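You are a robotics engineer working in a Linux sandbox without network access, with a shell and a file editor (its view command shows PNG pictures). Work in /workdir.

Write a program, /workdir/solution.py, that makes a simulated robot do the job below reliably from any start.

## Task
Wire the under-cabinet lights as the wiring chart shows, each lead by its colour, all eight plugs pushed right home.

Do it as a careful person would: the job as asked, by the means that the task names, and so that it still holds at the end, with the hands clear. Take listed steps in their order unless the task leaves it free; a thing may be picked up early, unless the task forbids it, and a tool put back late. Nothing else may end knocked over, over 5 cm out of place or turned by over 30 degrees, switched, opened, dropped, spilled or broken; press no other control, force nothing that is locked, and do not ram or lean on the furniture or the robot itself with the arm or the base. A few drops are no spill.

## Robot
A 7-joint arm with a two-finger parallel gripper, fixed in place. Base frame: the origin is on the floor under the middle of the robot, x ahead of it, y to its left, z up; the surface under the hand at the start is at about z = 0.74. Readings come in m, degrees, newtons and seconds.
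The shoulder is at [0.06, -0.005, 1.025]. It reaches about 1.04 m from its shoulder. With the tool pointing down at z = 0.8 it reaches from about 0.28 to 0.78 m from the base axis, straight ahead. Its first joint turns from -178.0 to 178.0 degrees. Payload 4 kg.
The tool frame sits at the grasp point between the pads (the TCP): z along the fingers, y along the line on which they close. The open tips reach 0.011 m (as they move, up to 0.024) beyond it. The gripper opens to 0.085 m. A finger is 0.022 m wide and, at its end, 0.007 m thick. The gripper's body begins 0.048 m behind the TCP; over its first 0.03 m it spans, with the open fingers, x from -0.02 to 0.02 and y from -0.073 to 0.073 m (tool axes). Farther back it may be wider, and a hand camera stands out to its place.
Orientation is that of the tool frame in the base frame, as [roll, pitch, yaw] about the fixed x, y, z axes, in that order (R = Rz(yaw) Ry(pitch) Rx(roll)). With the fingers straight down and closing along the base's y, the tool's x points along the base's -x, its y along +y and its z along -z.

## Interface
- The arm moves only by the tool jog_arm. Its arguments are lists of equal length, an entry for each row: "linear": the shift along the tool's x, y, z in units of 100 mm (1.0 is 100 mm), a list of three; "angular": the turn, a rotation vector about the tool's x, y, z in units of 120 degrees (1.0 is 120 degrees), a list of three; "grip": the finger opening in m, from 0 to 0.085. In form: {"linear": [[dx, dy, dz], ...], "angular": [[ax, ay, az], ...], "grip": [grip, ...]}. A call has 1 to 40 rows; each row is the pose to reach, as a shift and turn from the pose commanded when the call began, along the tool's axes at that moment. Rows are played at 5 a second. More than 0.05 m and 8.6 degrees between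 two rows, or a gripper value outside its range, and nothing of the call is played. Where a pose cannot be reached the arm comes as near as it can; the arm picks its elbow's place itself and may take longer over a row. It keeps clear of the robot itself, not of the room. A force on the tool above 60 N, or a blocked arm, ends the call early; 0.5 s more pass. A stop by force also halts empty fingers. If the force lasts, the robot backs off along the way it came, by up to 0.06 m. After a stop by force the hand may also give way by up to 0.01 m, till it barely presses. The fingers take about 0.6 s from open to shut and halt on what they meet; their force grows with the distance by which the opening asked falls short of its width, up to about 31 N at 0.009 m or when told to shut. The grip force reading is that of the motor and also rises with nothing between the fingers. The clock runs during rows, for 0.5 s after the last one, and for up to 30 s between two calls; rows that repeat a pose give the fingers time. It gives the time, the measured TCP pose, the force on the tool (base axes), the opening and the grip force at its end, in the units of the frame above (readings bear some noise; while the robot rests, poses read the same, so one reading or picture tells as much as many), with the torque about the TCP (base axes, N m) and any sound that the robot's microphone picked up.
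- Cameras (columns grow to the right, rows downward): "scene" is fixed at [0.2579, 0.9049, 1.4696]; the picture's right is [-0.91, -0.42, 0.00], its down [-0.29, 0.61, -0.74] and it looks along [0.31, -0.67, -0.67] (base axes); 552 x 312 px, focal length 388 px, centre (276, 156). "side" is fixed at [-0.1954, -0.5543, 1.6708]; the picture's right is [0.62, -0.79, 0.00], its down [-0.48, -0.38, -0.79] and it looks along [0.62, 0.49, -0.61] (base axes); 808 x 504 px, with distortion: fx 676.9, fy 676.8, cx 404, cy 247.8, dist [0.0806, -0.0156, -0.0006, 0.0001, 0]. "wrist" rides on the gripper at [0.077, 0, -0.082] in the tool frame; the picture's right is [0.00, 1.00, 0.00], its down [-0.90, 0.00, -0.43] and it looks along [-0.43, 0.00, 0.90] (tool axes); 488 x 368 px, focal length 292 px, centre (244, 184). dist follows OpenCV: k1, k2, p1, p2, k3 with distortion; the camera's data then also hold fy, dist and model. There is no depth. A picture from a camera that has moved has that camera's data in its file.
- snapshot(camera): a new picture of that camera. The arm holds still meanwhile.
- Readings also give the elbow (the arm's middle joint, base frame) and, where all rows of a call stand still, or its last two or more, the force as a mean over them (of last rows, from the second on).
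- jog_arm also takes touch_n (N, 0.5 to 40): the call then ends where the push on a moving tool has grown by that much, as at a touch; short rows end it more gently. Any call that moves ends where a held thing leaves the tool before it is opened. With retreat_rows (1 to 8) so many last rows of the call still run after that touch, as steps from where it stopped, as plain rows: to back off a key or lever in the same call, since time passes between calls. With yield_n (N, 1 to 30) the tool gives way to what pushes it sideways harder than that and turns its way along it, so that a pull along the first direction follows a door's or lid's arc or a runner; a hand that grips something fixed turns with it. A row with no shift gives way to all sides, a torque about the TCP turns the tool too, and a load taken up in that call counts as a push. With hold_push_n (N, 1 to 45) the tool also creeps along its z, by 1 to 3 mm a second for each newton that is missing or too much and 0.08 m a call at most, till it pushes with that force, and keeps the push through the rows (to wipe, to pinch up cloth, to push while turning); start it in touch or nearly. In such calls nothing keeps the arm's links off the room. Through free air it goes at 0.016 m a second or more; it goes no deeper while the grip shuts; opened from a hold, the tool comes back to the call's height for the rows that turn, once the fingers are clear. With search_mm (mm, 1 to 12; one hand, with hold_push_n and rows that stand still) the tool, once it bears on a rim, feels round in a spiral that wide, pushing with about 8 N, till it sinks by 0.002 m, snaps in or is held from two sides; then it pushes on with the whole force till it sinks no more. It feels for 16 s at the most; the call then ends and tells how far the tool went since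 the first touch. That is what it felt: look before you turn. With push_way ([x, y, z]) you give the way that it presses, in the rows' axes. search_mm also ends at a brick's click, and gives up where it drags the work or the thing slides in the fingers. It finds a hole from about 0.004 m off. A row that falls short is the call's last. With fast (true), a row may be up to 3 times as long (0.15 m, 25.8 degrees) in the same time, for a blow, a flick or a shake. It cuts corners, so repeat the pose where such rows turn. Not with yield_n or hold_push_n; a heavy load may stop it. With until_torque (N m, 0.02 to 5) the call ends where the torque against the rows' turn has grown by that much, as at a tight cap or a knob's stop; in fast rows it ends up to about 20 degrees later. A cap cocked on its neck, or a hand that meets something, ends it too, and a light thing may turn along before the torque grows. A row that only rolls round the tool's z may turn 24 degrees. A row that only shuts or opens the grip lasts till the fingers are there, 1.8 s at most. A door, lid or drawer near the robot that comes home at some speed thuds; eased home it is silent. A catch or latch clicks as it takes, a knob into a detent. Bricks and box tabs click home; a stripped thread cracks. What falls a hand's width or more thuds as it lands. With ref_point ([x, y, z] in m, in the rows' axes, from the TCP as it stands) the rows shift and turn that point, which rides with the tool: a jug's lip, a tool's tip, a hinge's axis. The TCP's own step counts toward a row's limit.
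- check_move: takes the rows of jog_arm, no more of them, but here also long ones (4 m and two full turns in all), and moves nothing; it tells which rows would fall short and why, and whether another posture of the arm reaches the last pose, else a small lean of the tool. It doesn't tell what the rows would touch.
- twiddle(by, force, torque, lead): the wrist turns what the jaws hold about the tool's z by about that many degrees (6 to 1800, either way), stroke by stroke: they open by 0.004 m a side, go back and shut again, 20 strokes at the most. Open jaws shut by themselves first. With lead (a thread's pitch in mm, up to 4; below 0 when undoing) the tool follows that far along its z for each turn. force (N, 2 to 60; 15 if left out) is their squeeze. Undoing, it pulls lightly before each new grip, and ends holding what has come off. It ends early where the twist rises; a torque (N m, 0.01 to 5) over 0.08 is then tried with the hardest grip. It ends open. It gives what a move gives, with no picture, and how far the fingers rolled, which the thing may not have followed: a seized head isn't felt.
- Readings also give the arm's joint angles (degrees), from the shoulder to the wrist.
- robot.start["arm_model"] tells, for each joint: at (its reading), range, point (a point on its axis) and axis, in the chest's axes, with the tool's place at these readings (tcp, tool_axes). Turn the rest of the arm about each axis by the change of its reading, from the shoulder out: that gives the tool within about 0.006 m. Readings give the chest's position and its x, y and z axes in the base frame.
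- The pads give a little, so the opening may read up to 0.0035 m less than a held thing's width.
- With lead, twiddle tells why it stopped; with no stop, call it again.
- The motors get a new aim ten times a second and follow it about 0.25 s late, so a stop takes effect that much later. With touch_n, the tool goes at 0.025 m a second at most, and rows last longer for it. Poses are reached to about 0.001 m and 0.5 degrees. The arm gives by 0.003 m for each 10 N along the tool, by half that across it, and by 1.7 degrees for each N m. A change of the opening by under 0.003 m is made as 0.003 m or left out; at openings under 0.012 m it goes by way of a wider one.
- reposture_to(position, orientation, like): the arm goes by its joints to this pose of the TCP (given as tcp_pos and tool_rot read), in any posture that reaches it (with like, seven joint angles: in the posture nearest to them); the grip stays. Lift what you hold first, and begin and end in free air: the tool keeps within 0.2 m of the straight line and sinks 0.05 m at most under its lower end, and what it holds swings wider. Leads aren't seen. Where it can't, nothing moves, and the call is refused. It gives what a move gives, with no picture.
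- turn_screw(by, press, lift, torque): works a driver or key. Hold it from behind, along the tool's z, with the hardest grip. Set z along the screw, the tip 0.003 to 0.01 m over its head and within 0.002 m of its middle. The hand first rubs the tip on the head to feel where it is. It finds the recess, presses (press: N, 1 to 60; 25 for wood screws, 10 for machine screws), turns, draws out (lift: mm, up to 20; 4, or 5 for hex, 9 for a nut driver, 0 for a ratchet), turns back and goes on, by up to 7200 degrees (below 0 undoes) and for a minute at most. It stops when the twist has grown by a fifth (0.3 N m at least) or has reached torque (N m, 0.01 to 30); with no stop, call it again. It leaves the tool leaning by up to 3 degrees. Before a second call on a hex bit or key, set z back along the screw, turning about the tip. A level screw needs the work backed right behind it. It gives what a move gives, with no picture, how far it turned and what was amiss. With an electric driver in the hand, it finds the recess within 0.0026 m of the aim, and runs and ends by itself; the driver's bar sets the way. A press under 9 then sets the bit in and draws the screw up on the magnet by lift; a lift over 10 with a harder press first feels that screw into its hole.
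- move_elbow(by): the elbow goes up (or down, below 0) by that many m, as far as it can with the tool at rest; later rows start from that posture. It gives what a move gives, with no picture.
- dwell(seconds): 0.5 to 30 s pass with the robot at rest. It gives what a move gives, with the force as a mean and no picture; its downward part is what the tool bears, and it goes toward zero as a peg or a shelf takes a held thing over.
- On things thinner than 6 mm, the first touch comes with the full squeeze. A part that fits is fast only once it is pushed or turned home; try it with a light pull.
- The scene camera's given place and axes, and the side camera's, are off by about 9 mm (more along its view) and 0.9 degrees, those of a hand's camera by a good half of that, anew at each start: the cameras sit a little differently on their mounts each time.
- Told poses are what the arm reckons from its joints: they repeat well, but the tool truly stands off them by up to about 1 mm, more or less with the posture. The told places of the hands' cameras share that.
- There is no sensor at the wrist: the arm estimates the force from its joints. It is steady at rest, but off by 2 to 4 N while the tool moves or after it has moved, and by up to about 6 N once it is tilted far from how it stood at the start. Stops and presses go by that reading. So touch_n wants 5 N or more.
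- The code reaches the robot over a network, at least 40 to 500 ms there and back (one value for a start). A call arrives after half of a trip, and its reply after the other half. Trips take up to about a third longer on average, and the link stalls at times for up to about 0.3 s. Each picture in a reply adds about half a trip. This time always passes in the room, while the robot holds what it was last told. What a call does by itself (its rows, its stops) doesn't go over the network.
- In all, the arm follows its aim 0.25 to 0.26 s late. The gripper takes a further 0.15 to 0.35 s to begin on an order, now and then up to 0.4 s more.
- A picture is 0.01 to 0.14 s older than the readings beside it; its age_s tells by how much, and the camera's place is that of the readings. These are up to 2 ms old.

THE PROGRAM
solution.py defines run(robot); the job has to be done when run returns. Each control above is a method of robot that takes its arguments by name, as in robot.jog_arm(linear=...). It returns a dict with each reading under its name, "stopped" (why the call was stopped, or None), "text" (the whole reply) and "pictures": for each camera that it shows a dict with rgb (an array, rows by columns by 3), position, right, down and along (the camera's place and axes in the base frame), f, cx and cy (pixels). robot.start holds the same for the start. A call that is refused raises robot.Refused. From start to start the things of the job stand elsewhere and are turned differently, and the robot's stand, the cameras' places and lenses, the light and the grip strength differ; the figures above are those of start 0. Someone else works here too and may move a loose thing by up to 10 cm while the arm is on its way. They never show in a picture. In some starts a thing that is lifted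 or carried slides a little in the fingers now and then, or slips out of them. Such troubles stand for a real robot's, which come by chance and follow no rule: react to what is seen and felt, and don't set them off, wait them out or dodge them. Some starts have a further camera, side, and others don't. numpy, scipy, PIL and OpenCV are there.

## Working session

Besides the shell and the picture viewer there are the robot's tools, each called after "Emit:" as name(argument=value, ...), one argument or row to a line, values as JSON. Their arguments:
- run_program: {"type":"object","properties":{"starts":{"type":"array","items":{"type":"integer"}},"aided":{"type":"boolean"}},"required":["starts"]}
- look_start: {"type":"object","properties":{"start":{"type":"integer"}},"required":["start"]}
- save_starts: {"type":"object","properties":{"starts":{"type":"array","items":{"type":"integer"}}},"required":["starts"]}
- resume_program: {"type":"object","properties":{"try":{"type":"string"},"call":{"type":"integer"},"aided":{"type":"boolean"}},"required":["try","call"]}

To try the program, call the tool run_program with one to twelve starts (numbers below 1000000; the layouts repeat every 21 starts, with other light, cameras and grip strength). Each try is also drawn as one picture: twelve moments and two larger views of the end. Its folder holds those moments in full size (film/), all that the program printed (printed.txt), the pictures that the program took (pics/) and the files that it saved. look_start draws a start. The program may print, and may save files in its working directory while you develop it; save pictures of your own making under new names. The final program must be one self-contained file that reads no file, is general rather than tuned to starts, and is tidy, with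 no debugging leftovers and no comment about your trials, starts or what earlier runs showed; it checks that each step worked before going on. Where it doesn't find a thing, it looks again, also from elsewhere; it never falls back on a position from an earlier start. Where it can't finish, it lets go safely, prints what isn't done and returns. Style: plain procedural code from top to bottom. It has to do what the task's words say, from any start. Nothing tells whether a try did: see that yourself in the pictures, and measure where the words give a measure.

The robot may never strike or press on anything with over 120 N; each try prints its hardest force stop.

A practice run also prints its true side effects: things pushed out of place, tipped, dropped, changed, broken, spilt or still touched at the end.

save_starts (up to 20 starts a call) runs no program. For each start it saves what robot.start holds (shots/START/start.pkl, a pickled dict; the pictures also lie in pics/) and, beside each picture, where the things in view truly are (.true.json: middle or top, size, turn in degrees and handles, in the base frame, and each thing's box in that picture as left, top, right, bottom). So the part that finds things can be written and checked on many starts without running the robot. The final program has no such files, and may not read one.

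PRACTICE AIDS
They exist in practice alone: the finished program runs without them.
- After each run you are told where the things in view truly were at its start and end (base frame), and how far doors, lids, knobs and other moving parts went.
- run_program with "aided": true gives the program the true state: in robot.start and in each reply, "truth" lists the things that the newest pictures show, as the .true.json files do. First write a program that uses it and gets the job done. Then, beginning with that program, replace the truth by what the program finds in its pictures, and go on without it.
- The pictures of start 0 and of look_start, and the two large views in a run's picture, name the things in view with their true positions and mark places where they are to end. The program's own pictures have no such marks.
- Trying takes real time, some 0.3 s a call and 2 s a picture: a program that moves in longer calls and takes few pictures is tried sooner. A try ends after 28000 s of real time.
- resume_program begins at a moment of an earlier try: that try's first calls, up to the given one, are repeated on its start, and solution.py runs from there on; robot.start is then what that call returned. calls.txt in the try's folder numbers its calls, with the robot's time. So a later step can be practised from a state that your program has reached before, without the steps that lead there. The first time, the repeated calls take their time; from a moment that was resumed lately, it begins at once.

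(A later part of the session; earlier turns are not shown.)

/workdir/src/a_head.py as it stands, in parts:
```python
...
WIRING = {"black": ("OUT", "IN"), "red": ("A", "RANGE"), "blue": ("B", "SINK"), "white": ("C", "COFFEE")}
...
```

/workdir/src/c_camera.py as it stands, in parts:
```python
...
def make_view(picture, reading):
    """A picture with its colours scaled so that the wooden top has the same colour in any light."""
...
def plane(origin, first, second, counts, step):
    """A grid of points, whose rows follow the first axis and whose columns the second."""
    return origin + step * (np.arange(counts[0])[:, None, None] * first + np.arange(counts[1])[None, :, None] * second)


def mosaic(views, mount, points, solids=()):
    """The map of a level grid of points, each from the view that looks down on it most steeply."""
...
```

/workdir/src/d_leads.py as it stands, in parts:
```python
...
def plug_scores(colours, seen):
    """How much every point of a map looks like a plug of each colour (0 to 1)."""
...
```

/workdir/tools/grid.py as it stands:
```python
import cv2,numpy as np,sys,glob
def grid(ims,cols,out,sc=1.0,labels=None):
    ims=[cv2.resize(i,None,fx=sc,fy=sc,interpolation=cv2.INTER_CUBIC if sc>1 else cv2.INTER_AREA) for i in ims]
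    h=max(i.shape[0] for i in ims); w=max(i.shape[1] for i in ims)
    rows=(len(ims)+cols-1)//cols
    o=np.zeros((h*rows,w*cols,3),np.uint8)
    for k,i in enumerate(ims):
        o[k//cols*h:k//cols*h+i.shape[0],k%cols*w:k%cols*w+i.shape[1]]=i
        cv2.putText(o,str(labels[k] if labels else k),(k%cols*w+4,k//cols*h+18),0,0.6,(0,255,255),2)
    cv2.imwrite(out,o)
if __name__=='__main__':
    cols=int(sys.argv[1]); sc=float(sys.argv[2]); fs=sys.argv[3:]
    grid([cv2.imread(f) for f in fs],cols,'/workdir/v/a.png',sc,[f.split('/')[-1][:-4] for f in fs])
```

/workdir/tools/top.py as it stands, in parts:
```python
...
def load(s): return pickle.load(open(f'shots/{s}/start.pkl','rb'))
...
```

```bash
cd /workdir && cat src/f_hands.py src/g_run.py src/z_dev.py; cat build.sh tools/sum.sh tools/show.py tools/lib.py
```

```text
# ---------------------------------------------------------------- handling

def holds_plug(job):
    return job.grip == 0 and 0.011 < job.reading["opening"] < 0.0185


def let_go(job):
    set_grip(job, 0.026)
    rise(job, BOX_TOP + 0.02)


def close_views(job, plug, socket):
    """Two close views of a plug, one from beside it and one from where the hand will come down."""
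    hold = plan_hold(job, plug, socket)
    above, views = hold.place + HOVER * Z, []
    along, across = heading(plug.angle), heading(plug.angle + np.pi / 2)
    for roll, side in product(np.radians((10, 25, 0, 40)), (1, -1)):
        axes = turn(-side * roll * along) @ hold.axes
        place = above + 0.12 * side * across - 0.02 * along + hold.axes @ CAMERA - axes @ CAMERA
        if reachable(place, axes) and has_room(job, place - 0.005 * Z, axes, 0.05):
            travel(job, place, axes, 0.05)
            views.append(look(job))
            break
    travel(job, above, hold.axes, 0.05)
    return views + [look(job)]


def pick(job, plug, socket):
    """Measures a plug from close by and takes it; returns the hold, or None with the hand empty."""
    views = close_views(job, plug, socket)
    plug = measure_plug(job, views, plug) if len(views) > 1 else None
    hold = plug and plan_hold(job, plug, socket)
    if not hold:
        return None
    move(job, hold.place + 0.025 * Z, hold.axes, hold.opening, step=0.02)
    move(job, hold.place, hold.axes, step=0.005, touch_n=10)
    while job.place[2] - hold.place[2] < hold.bite:
        hold.offset = ((job.place - plug.place) @ hold.frame) * (1, 0, 1)
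        set_grip(job, 0.0)
        if holds_plug(job):
            hold.view = look(job)
            return hold
        if job.reading["opening"] < 0.011:
            break
        set_grip(job, hold.opening + 0.003)
        move(job, job.place + 0.003 * Z)
    let_go(job)
    return None


def carry(job, hold, route):
    """Takes the held plug along waypoints, passing over those out of reach; False if it is lost or held back."""
    for pose in (carry_pose(hold, place, angle) for place, angle in route):
        if pose:
            move(job, *pose, gently=min(job.place[2], pose[0][2]) > 1.05 and np.linalg.norm((pose[0] - job.place)[:2]) > 0.1)
            if job.place[2] > 1.05: _scene(job)
            if not holds_plug(job) or np.linalg.norm(job.reading["force"]) > 15:
                return False
    return True


def push(job, goal):
    """Pushes the held plug on from 14 mm before its goal and eases off again; tells how it ended."""
    aim, unloaded, outcome = -0.014, job.reading["force"][0], None
    for stride in (0.012,) + (0.005,) * 8:
        move(job, job.place + stride * X, step=0.003)
        aim, depth, force = aim + stride, (job.place - goal)[0], unloaded - job.reading["force"][0]
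        if "snap" in job.reading["text"]:
            outcome = "home"
        elif not holds_plug(job) or force > 42:
            outcome = "jammed"
        elif depth < -0.0075 and force > 12:
            outcome = "missed"
        if outcome:
            break
    move(job, job.place + (depth - aim) * X, step=0.006)
    return outcome


def push_home(job, hold, socket):
    """Pushes the held plug in till it snaps home, trying a little to each side if the pin misses the hole."""
    for left, up in ((0, 0), (0, 1), (0, -1), (1, 0), (-1, 0)):
        goal, axes = carry_pose(hold, home_of(job, socket) + 0.0035 * (left * Y + up * Z), 0.0)
        move(job, goal - 0.02 * X, axes, step=0.015)
        look(job)
        move(job, goal - 0.014 * X, axes, step=0.005)
        outcome = push(job, goal)
        if outcome == "home":
            return True
        move(job, job.place - 0.014 * X, step=0.005)
        if outcome != "missed":
            break
    return False


def put_down(job, hold, place, angle):
    """Lays the held plug on the table and lets go of it."""
    here = job.place - hold.offset[2] * Z
    carry(job, hold, [(np.array([here[0], here[1], CARRIED]), angle_of(job.axes[:, 0])), (np.array([place[0], place[1], CARRIED]), angle),
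                      (place + 0.02 * Z, angle)])
    if holds_plug(job):
        move(job, job.place - 0.02 * Z, step=0.005, touch_n=8)
    let_go(job)


def wire_plug(job, step):
    """Takes one plug to its socket; False if it isn't home afterwards."""
    hold = pick(job, step.plug, step.socket)
    if not hold:
        return False
    job.spot = step.spot
    if carry(job, hold, step.route) and push_home(job, hold, step.socket):
        let_go(job)
        job.home.append(step.socket)
        return True
    if holds_plug(job):
        put_down(job, hold, np.array([job.face - 0.11, job.sockets[step.socket][1], LYING]), 0.0)
    else:
        let_go(job)
    return False


def ease_chart(job, side, depth):
    """Pushes one front corner of the chart back, off a cord that it stands on."""
    forward = job.chart.axes[:, 0]
    axes = job.chart.axes @ turn(np.radians(-40) * Y) @ DOWN
    touching = job.chart.foot + job.chart.axes @ (0.0, side * (job.chart.half - 0.02), 0.018) - TIP * axes[:, 2]
    travel(job, touching - 0.02 * forward + HOVER * Z, axes, 0.0)
    move(job, touching - 0.02 * forward, axes, step=0.02)
    move(job, touching + depth * forward, axes, step=0.006)
    move(job, touching - 0.02 * forward + HOVER * Z, axes)


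def check_sockets(job):
    """Looks at every plug in the rail, and strikes off those that aren't there in their colour."""
    look_at(job, [np.array([job.face - 0.01, job.middle + y, SOCKET_Z]) for y in (0.29, 0.0, -0.29)], 0.22)


def run(robot):
    place, axes = pose_of(robot.start)
    job = SimpleNamespace(robot=robot, reading=robot.start, place=place, axes=axes, grip=OPEN, chart=None, home=[],
                          failures=[], spot=None)
    if not learn_rail(job):
        print("Not done: the rail's sockets weren't found, so nothing was plugged in.")
        return
    for _ in range(13):
        step = plan_next(job, survey(job))
        if not step or hasattr(step, "seat"):
            break
        if not wire_plug(job, step):
            job.failures.append((step.plug.colour, step.plug.place))
        if len(job.home) == len(SOCKETS):
            check_sockets(job)
            break
    rise(job, 0.95)
    missing = [name for name in SOCKETS if name not in job.home]
    print("Not done: no plug is home in " + ", ".join(missing) + "." if missing else "All eight plugs are home.")


# ================= development wrapper (not part of the final program) =================
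import pickle as _pk, time as _tm, traceback as _tb
_LOG = []; _PICS = []; _J = [None]; _T0 = _tm.time()
def _f(v):
    if isinstance(v, SimpleNamespace): return '{' + ' '.join(f'{k}={_f(x)}' for k, x in vars(v).items() if k not in ('cord', 'axes', 'frame', 'view', 'points', 'seen', 'cords', 'rgb', 'fingers', 'robot')) + '}'
    if isinstance(v, dict): return '{' + ' '.join(f'{k}:{_f(x)}' for k, x in v.items()) + '}'
    if isinstance(v, np.ndarray): return '(' + ','.join(f'{x:.4g}' if abs(x) > 1e-4 else '0' for x in np.round(v.ravel()[:9], 4)) + ')'
    if isinstance(v, (list, tuple)): return '[' + ' '.join(_f(x) for x in v) + ']'
    if isinstance(v, (float, np.floating)): return f'{v:.3f}'
    return str(v)
class _R:
    def __init__(s, r): s.r = r; s.n = 0; s.start = r.start; s.Refused = r.Refused; s.last = r.start
    def __getattr__(s, name):
        def call(**kw):
            s.n += 1; r = getattr(s.r, name)(**kw)
            if name == 'snapshot':
                _PICS.append(({k: v for k, v in s.last.items() if k not in ('pictures', 'arm_model')}, {'pictures': {k: dict(p, rgb=np.array(p['rgb'])) for k, p in r['pictures'].items()}}, s.n))
                _LOG.append(f'  #{s.n} pic {len(_PICS) - 1}')
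                tr = r.get('truth'); _PICS[-1][1]['truth'] = tr
                if tr and s.last['tcp_pos'][2] < 0.87:
                    near = [t for t in tr if 'plug' in t['name'] and np.linalg.norm(np.array(t['centre']) - s.last['tcp_pos']) < 0.11]
                    t = min(near, key=lambda t: np.linalg.norm(np.array(t['centre']) - s.last['tcp_pos']), default=None)
                    if t: _LOG.append(f"  true {t['name']} {t['centre']} tilt {t.get('tilt')} yaw {t.get('yaw')} {t.get('foot_top_z')} in hand {_f((np.array(t['centre']) - s.last['tcp_pos']) @ pose_of(s.last)[1])}")
            elif 'tcp_pos' in r:
                s.last = r
                extra = [l[:150] for l in r['text'].split('\n') if l.split(':')[0] not in ('clock', 'tcp_pos', 'tool_rot', 'force', 'moment', 'opening', 'grip_force', 'joint angles', 'elbow', 'chest position', 'chest axes', 'mean force', "joints allow a turn about the tool's z of")]
                _LOG.append(f"  #{s.n} t{r['clock']:.0f}/{_tm.time() - _T0:.0f} {_f(np.array(r['tcp_pos']))} F{_f(np.array(r['force']))} o{r['opening'] * 1000:.1f} J{_f(np.round(r['joint angles']))} " + ' | '.join(extra))
            return r
        return call
def _scene(job):
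    r = job.robot.r.snapshot(camera='scene'); job.robot.n += 1
    _PICS.append(({k: v for k, v in job.reading.items() if k not in ('pictures', 'arm_model')}, {'pictures': {k: dict(p, rgb=np.array(p['rgb'])) for k, p in r['pictures'].items()}, 'truth': r.get('truth')}, job.robot.n))
    _LOG.append(f'  scene pic {len(_PICS) - 1} tcp {_f(job.place)} ' + ' '.join(f"{t['name'][:3]}{_f(np.array(t['centre']))}" for t in r.get('truth') or [] if 'plug' in t['name'] and t['centre'][2] > 0.78))
def _wrap(name, show):
    if name not in globals(): return
    f = globals()[name]
    def g(*a, **k):
        if a and isinstance(a[0], SimpleNamespace) and hasattr(a[0], 'home'): _J[0] = a[0]
        if show: _LOG.append(f'> {name} ' + ' '.join(_f(x) for x in a[1:] if not (isinstance(x, SimpleNamespace) and hasattr(x, 'cords'))))
        r = f(*a, **k); _LOG.append(f'< {name} {_f(r)}'[:900]); return r
    globals()[name] = g
for _n in ('measure_rail', 'survey', 'plan_next', 'measure_plug', 'push', 'carry', 'wire_plug', 'held_place', 'find_board'): _wrap(_n, False)
for _n in ('pick', 'push_home', 'put_down', 'check_sockets', 'nudge', 'pull_cord', 'relay', 'free_plug', 'press_home'): _wrap(_n, True)
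_run = run
def run(robot):
    try: _run(_R(robot))
    except Exception: print(_tb.format_exc()[-900:])
    j = _J[0]
    if j is not None:
        _LOG.append(f'chart {_f(j.chart)} failures {_f(j.failures)}'); print([c for c, _ in j.failures], f'real {_tm.time() - _T0:.0f}s')
        _pk.dump({k: v for k, v in vars(j).items() if k != 'robot'}, open('job.pkl', 'wb'))
    open('log.txt', 'w').write('\n'.join(_LOG) + '\n'); _pk.dump(_PICS, open('log.pkl', 'wb'))
#!/bin/sh
# ./build.sh [dev] : concatenates src into solution.py
cd /workdir; cat src/[a-y]_*.py > solution.py; [ "$1" = dev ] && cat src/z_dev.py >> solution.py; python -c "compile(open('solution.py').read(),'s','exec')"; wc -l solution.py
#!/bin/sh
# compact story of a run
grep -v "^  #" $1/log.txt | grep -v "< survey\|measure_rail\|find_board\|^> push_home\|< wire_plug\|< push_home\|< carry True\|^> pick\|< put_down\|< check" | sed -e 's/route=.*//' -e 's/colour=//; s/crossings=()//; s/plug={place=//; s/ tilt=0.000//; s/> put_down.*/> put_down/; s/ place=([^)]*) offset/ offset/' | cut -c1-170
import sys,pickle; sys.path.insert(0,'tools')
from grid import *
L=pickle.load(open(sys.argv[1],'rb')); idx=[int(i) for i in sys.argv[4:]] or range(len(L))
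grid([list(L[i][1]['pictures'].values())[0]['rgb'][:,:,::-1].copy() for i in idx],int(sys.argv[2]),'v/a.png',float(sys.argv[3]),list(idx))
import sys,pickle,glob,json; sys.path.insert(0,'tools')
from grid import grid
for f in sorted(glob.glob('src/[a-y]_*.py')): exec(compile(open(f).read(),f,'exec'))
np.set_printoptions(linewidth=200,precision=2,suppress=True)
if 'pose_of' not in globals():
    def pose_of(r): return np.array(r['tcp_pos'],float), Rotation.from_euler('xyz', r['tool_rot'], degrees=True).as_matrix()
SURV=(0,1,3,7,8,10,13,15,17,18,20)
def survey_views(s): return [make_view(r['pictures']['wrist'],t) for t,r in pickle.load(open(f'runs/008_start{s}/log.pkl','rb'))]
def bgr(c): return np.clip(c[...,::-1]*140,0,255).astype(np.uint8).copy()
COL={'red':(0,0,255),'blue':(255,100,0),'white':(255,255,255),'black':(0,255,0)}
def draw_table(job,T,V):
    o=bgr(mosaic(V,job.mount,T.points)[0]); o[~T.seen]//=2
    for c in WIRING:
        a=T.cords[c][...,None]; o=(o*(1-a)+a*COL[c]).astype(np.uint8)
    for c,P in T.plugs.items():
        for p in P:
            a=np.array(cell_of(T,p.place))[::-1]; cv2.line(o,a,np.array(cell_of(T,p.place+0.04*heading(p.angle)))[::-1],(0,255,255),1); cv2.circle(o,a,2,(255,0,255),-1)
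    return o[::-1,::-1].copy()
```

```bash
cd /workdir && ls runs | tr '\n' ' '; ls shots | tr '\n' ' '; cat exp/head7.py; ls shots/7 shots/7/pics
```

```text
003_start1 004_start1 005_start1 006_start1 007_start1 008_start0 008_start1 008_start10 008_start13 008_start15 008_start17 008_start18 008_start20 008_start3 008_start7 008_start8 009_start15 010_start1 010_start36 010_start7 011_start10 012_start7 013_start7 014_start7 015_start7 016_start7 017_start7 0 1 10 11 12 13 14 15 16 17 18 19 2 20 21 22 23 24 25 26 27 28 29 3 30 31 32 33 34 35 36 37 38 39 4 5 6 7 8 9 # notes

def _job(robot):
    place, axes = pose_of(robot.start)
    job = SimpleNamespace(**_pk.load(open('/workdir/runs/012_start7/job.pkl', 'rb')))
    job.robot, job.reading, job.place, job.axes, job.grip = robot, robot.start, place, axes, OPEN
    job.chart = SimpleNamespace(foot=np.array([0.7375, 0.3741, 0.74]), half=0.212, axes=turn(0.015 * Z)); _J[0] = job
    return job
def _ch(job, tag):
    _scene(job); tr = _PICS[-1][1]['truth']
    print(tag, _f(job.place), _f(np.array(job.reading['force'])), [(x['centre'][:2], x['yaw']) for x in tr if 'chart' in x['name']], [x['centre'] for x in tr if 'white plug' in x['name']])
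def _rows(job, shifts, **k):
    note(job, job.robot.jog_arm(linear=[(job.axes.T @ np.array(s) / 0.1).tolist() for s in shifts], angular=[[0.0] * 3] * len(shifts), grip=[job.grip] * len(shifts), **k))
shots/7:
pics
start.pkl

shots/7/pics:
000_scene.json
000_scene.png
000_scene.true.json
000_side.json
000_side.png
000_side.true.json
000_wrist.json
000_wrist.png
000_wrist.true.json
```

Emit:
look_start(
  start=7,
)

```text
clock: 0.0
tcp_pos: [0.5405, 0.0594, 1.013]
tool_rot: [180.0, 0.1, 180.0]
force: [0.0, 0.0, 0.0]
moment: [0.0, 0.0, 0.0]
opening: 0.0851
grip_force: 0.0
joint angles: [-25.4, 37.0, -59.2, 78.5, 31.5, 81.7, 147.1]
elbow: [0.2811, -0.1149, 1.364]
chest position: [0.0001, 0.0001, 1.0247]
chest axes: [[1.0, 0.0, 0.0], [0.0, 1.0, 0.0], [0.0, 0.0, 1.0]]
pictures: runs/018_start7/pics/000_scene.png, runs/018_start7/pics/000_wrist.png, runs/018_start7/pics/000_side.png
```

View /workdir/runs/018_start7/pics/000_side.png

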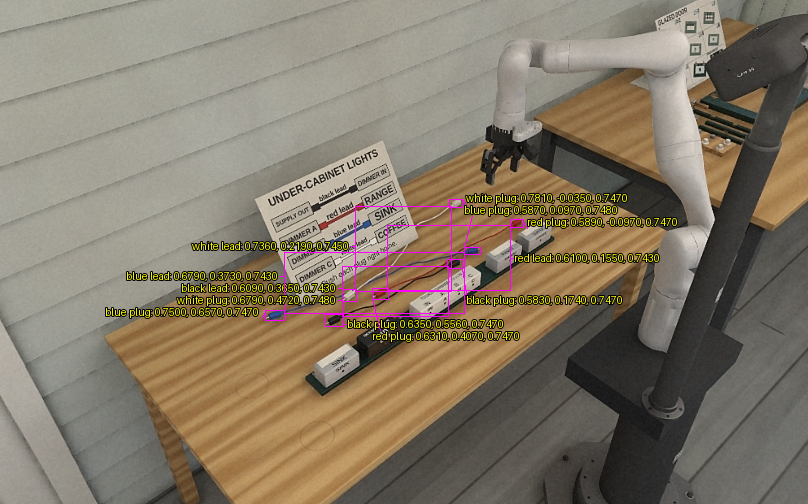

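View /workdir/runs/018_start7/pics/000_scene.png

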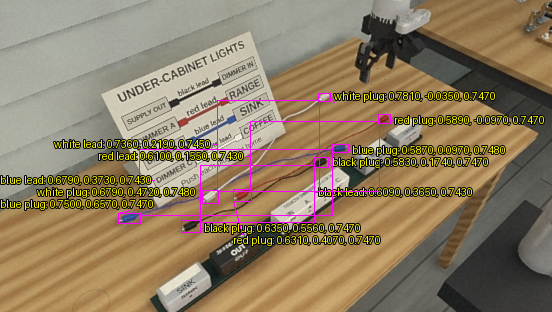

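```bash
cd /workdir && grep -n "pic\|true\|^> push_home\|^< pick" runs/011_start10/log.txt | cut -c1-170 | sed -n 20,90p
```

```text
47:> pick {place=(0.5711,-0.2223,0.7475) angle=4.608 tilt=0.000 colour=white crossings=()} COFFEE
49:  #44 pic 19
52:  #47 pic 20
53:  true white plug [0.574, -0.222, 0.747] tilt 90 yaw -79.0 [0.74, 0.755] in hand (-0.0085,-0.0028,0.099)
58:  #51 pic 21
59:  true white plug [0.574, -0.222, 0.748] tilt 90 yaw 128.0 [0.74, 0.755] in hand (0.0024,0,0.0184)
60:< pick {pitch=0.140 opening=0.026 place=(0.5737,-0.2166,0.766) offset=(-0.0054,0,0.0178) bite=0.005 cost=0.000}
63:  scene pic 22 tcp (0.5767,0.3148,1.224) whi(0.588,0.322,1.211)
65:  scene pic 23 tcp (0.5724,0.3132,1.372) whi(0.53,0.279,0.848) whi(0.586,0.322,1.362)
67:  scene pic 24 tcp (0.3723,0.2379,1.375) whi(0.329,0.202,0.856) whi(0.383,0.246,1.362)
69:  scene pic 25 tcp (0.372,0.237,1.296) whi(0.382,0.246,1.282)
73:> push_home {pitch=0.140 opening=0.026 place=(0.5737,-0.2166,0.766) offset=(-0.0054,0,0.0178) bite=0.005 cost=0.000} COFFEE
75:  #64 pic 26
76:  true white plug [0.433, -0.106, 0.775] tilt 89 yaw -4.0 [0.767, 0.783] in hand (0.003,0,0.0186)
89:  #74 pic 27
92:> pick {place=(0.3011,0.1937,0.7475) angle=0.838 tilt=0.000 colour=white crossings=()} C
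94:  #76 pic 28
98:  #80 pic 29
99:  true white plug [0.304, 0.194, 0.748] tilt 92 yaw -46.0 [0.74, 0.756] in hand (-0.0064,0.002,0.0979)
104:  #84 pic 30
105:  true white plug [0.304, 0.194, 0.748] tilt 92 yaw -46.0 [0.74, 0.756] in hand (0.0027,-0.0004,0.0179)
106:< pick {pitch=0.035 opening=0.026 place=(0.3012,0.1914,0.7651) offset=(-0.0029,0,0.018) bite=0.006 cost=0.105}
112:> push_home {pitch=0.035 opening=0.026 place=(0.3012,0.1914,0.7651) offset=(-0.0029,0,0.018) bite=0.006 cost=0.105} C
114:  #90 pic 31
115:  true white plug [0.433, 0.173, 0.776] tilt 90 yaw -89.0 [0.768, 0.783] in hand (0.0026,-0.001,0.0178)
127:  #99 pic 32
129:  #101 pic 33
132:  #104 pic 34
134:  #106 pic 35
137:  #109 pic 36
139:  #111 pic 37
142:> pick {place=(0.6771,0.0217,0.7475) angle=4.608 tilt=0.000 colour=blue crossings=()} B
144:  #113 pic 38
147:  #116 pic 39
148:  true blue plug [0.678, 0.023, 0.747] tilt 90 yaw -125.0 [0.74, 0.755] in hand (-0.0099,-0.0003,0.0976)
153:  #120 pic 40
154:  true blue plug [0.678, 0.023, 0.748] tilt 90 yaw -145.0 [0.74, 0.755] in hand (0.0016,0,0.0188)
155:< pick {pitch=0.140 opening=0.026 place=(0.6787,0.0276,0.7658) offset=(-0.0047,0,0.0186) bite=0.005 cost=0.000}
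158:  scene pic 41 tcp (0.6193,0.4712,1.286) blu(0.632,0.483,1.277)
160:  scene pic 42 tcp (0.6211,0.4709,1.431) blu(0.574,0.429,0.846) blu(0.635,0.484,1.426)
162:  scene pic 43 tcp (0.3639,0.5895,1.431) blu(0.31,0.534,0.848) blu(0.372,0.606,1.426)
164:  scene pic 44 tcp (0.3651,0.59,1.355) blu(0.372,0.605,1.346)
168:> push_home {pitch=0.140 opening=0.026 place=(0.6787,0.0276,0.7658) offset=(-0.0047,0,0.0186) bite=0.005 cost=0.000} B
170:  #133 pic 45
171:  true blue plug [0.434, 0.224, 0.775] tilt 94 yaw -178.0 [0.766, 0.785] in hand (0.0022,-0.0006,0.0198)
183:  #142 pic 46
186:> pick {place=(0.3331,0.5637,0.7475) angle=2.094 tilt=0.000 colour=blue crossings=()} SINK
188:  #144 pic 47
191:  #147 pic 48
192:  true blue plug [0.335, 0.562, 0.747] tilt 90 yaw 32.0 [0.74, 0.755] in hand (-0.0122,0.0006,0.0977)
197:  #151 pic 49
198:  true blue plug [0.335, 0.563, 0.748] tilt 90 yaw 30.0 [0.74, 0.755] in hand (0.0041,-0.0006,0.0189)
199:< pick {pitch=0.140 opening=0.026 place=(0.3383,0.5578,0.7658) offset=(-0.0054,0,0.0188) bite=0.005 cost=0.000}
204:> push_home {pitch=0.140 opening=0.026 place=(0.3383,0.5578,0.7658) offset=(-0.0054,0,0.0188) bite=0.005 cost=0.000} SINK
206:  #156 pic 50
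207:  true blue plug [0.434, 0.605, 0.776] tilt 90 yaw -90.0 [0.768, 0.783] in hand (0.0029,-0.0004,0.02)
220:  #166 pic 51
222:  #168 pic 52
225:  #171 pic 53
228:  #174 pic 54
231:  #177 pic 55
234:  #180 pic 56
237:> pick {place=(0.6011,0.1197,0.7475) angle=4.398 tilt=0.000 colour=black crossings=()} IN
240:  #183 pic 57
241:  true white plug [0.455, 0.172, 0.774] tilt 89 yaw -90.0 [0.766, 0.783] in hand (0.014,0.0648,0.07)
244:  #186 pic 58
245:  true black plug [0.602, 0.122, 0.748] tilt 89 yaw -108.0 [0.74, 0.756] in hand (-0.011,-0.0003,0.0974)
250:  #190 pic 59
251:  true black plug [0.603, 0.122, 0.749] tilt 89 yaw -102.0 [0.741, 0.757] in hand (0.0021,0.0006,0.02)
252:< pick {pitch=0.140 opening=0.026 place=(0.6044,0.1272,0.7658) offset=(-0.0048,0,0.0192) bite=0.005 cost=0.000}
260:  scene pic 60 tcp (0.5722,0.3795,1.077) bla(0.581,0.386,1.059)
```

```bash
cd /workdir && grep "true .* plug.*in hand" runs/011_start10/log.txt | wc -l; grep -A1 "pic" runs/011_start10/log.txt | grep -B1 "true" | grep -v "^--" | paste - - | awk '{print $3,$5,$NF}' | tr '\n' ';'; python tools/show.py runs/011_start10/log.pkl 3 1.0 21 26 40 45 59 64
```

```text
29
20 white (-0.0085,-0.0028,0.099);21 white (0.0024,0,0.0184);26 white (0.003,0,0.0186);29 white (-0.0064,0.002,0.0979);30 white (0.0027,-0.0004,0.0179);31 white (0.0026,-0.001,0.0178);39 blue (-0.0099,-0.0003,0.0976);40 blue (0.0016,0,0.0188);45 blue (0.0022,-0.0006,0.0198);48 blue (-0.0122,0.0006,0.0977);49 blue (0.0041,-0.0006,0.0189);50 blue (0.0029,-0.0004,0.02);57 white (0.014,0.0648,0.07);58 black (-0.011,-0.0003,0.0974);59 black (0.0021,0.0006,0.02);79 red (-0.0096,-0.0015,0.0987);80 red (0.0022,0.0002,0.0188);85 red (0.0026,0,0.0196);88 red (0.0007,-0.001,0.0972);89 red (0.0024,-0.0003,0.0167);90 red (0.0023,-0.0005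,0.0168);97 red (-0.0234,0.0161,0.0697);98 black (-0.0088,-0.0073,0.1);99 black (0.002,-0.0004,0.02);100 black (0.0022,0,0.0198);102 red (-0.0139,-0.0257,0.0674);103 black (-0.0095,-0.001,0.0976);104 black (0.0049,0.0007,0.0226);105 black (0.005,-0.0004,0.0227);
```

View /workdir/v/a.png

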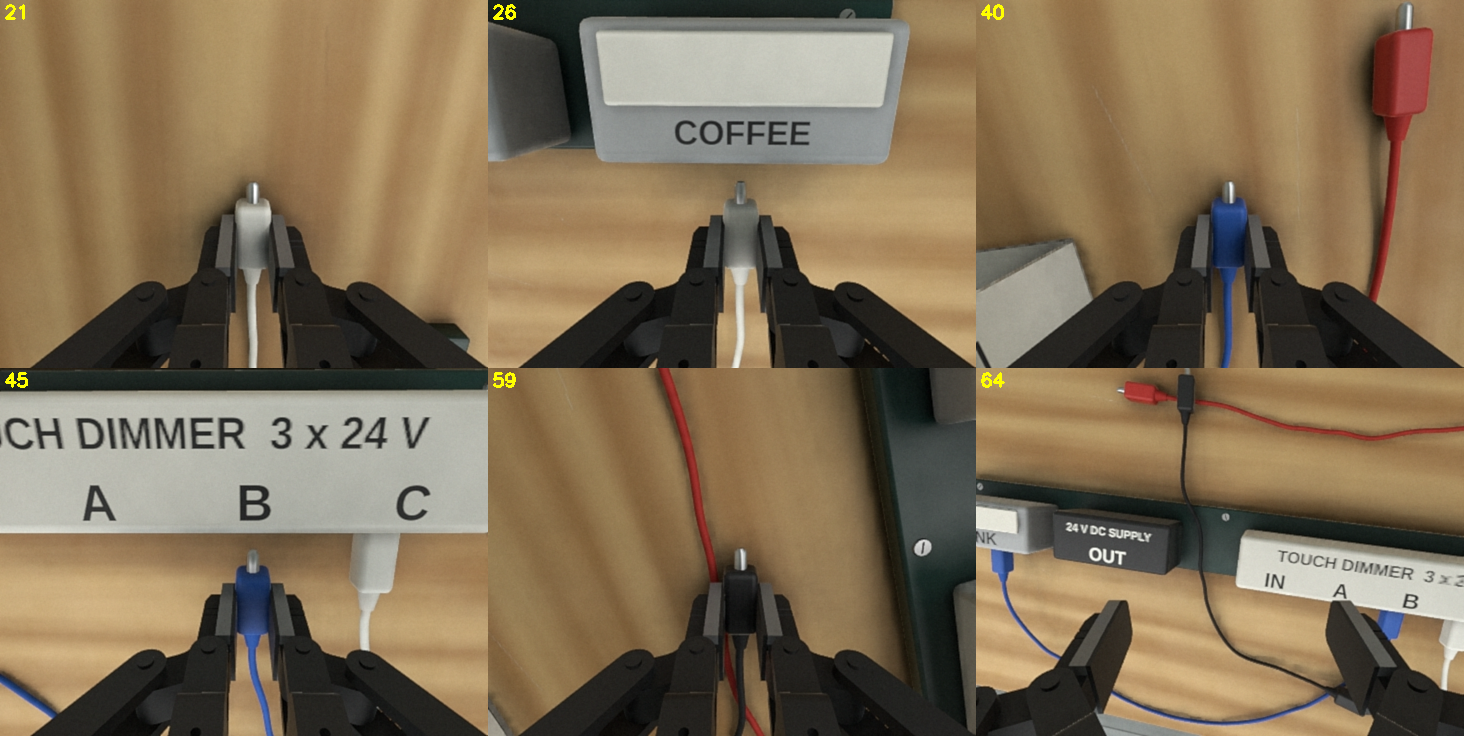

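```bash
cd /workdir
tail -12 runs/011_start10/log.txt | cut -c1-150; python tools/show.py runs/011_start10/log.pkl 3 1.0 106 107 108
```

```text
  #390 t557/961 (0.4467,0.4747,0.8495) F(-3.3,0.9,1) o26.0 J(55,48,1,71,6,57,-57) 
< wire_plug True
> check_sockets 
  #391 t559/962 (0.4242,0.5405,0.8886) F(-3.1,1.3,-0.5) o85.3 J(73,47,12,70,17,54,-74) 
  #392 pic 106
  #393 t562/964 (0.4246,0.2506,0.8895) F(-3.4,-0.9,-0.1) o85.3 J(62,21,20,122,27,23,-69) 
  #394 pic 107
  #395 t565/967 (0.4567,-0.044,0.8936) F(-2.3,2.4,0.3) o85.3 J(-11,18,-2,118,-4,35,11) 
  #396 pic 108
< check_sockets None
  #397 t566/969 (0.4571,-0.0432,0.9741) F(-3,0,0.1) o85.3 J(-10,11,-2,110,-3,51,10) 
chart {foot=(0.7587,0.2247,0.74) half=0.205} failures [[black (0.6011,0.1197,0.7475)]]
```

View /workdir/v/a.png

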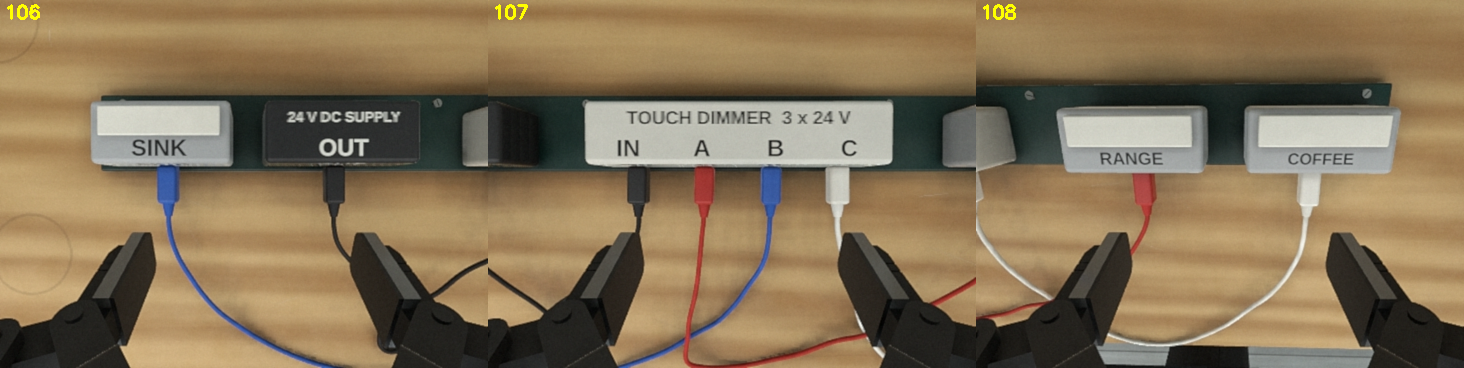

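```bash
cd /workdir && cat > tools/t7.py <<'E'
exec(open('tools/lib.py').read())
run=sys.argv[1]
job=SimpleNamespace(**pickle.load(open(run+'/job.pkl','rb')))
L=pickle.load(open(run+'/log.pkl','rb'))
V=[make_view(r['pictures']['wrist'],t) for t,r,_ in L[-3:]]
for colour,names in WIRING.items():
  for name in names:
    pts=plane(job.sockets[name]+(-0.05,-0.008,0.003),X,Y,(80,33),0.0005)
    col,seen=mosaic(V,job.mount,pts)
    w=plug_scores(col,seen)[colour].mean(1)
    print(name,colour,np.round(w[::4],1), 'out mm', round((np.sum(w>0.7)*0.5+10),1))
E
python tools/t7.py runs/011_start10
```

```text
OUT black [0.2 0.2 0.2 0.2 0.2 0.2 0.3 0.4 0.4 0.5 0.6 0.9 1.  1.  1.  1.  1.  1.  1.  1. ] out mm 29.0
IN black [0.  0.  0.  0.  0.  0.  0.3 0.4 0.4 0.5 0.6 0.8 1.  1.  1.  1.  1.  1.  1.  1. ] out mm 28.5
A red [0.2 0.2 0.2 0.2 0.2 0.3 0.4 0.4 0.5 0.5 0.7 0.9 0.9 0.9 0.9 0.9 0.9 0.9 0.9 0.9] out mm 29.5
RANGE red [0.2 0.2 0.2 0.2 0.2 0.3 0.4 0.5 0.5 0.6 0.8 0.9 1.  1.  1.  1.  1.  1.  1.  1. ] out mm 30.0
B blue [0.2 0.2 0.2 0.2 0.2 0.2 0.3 0.4 0.4 0.5 0.6 0.8 0.9 0.9 0.9 0.9 0.9 0.9 0.9 0.9] out mm 29.0
SINK blue [0.2 0.2 0.2 0.2 0.2 0.2 0.3 0.4 0.4 0.5 0.5 0.8 0.9 1.  1.  1.  1.  1.  1.  1. ] out mm 28.5
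C white [0.1 0.1 0.1 0.  0.  0.  0.5 0.5 0.6 0.6 0.8 1.  1.  1.  1.  1.  1.  1.  1.  1. ] out mm 30.0
COFFEE white [0.3 0.3 0.3 0.3 0.3 0.3 0.5 0.5 0.6 0.6 0.9 1.  1.  1.  1.  1.  1.  1.  1.  1. ] out mm 31.0
```

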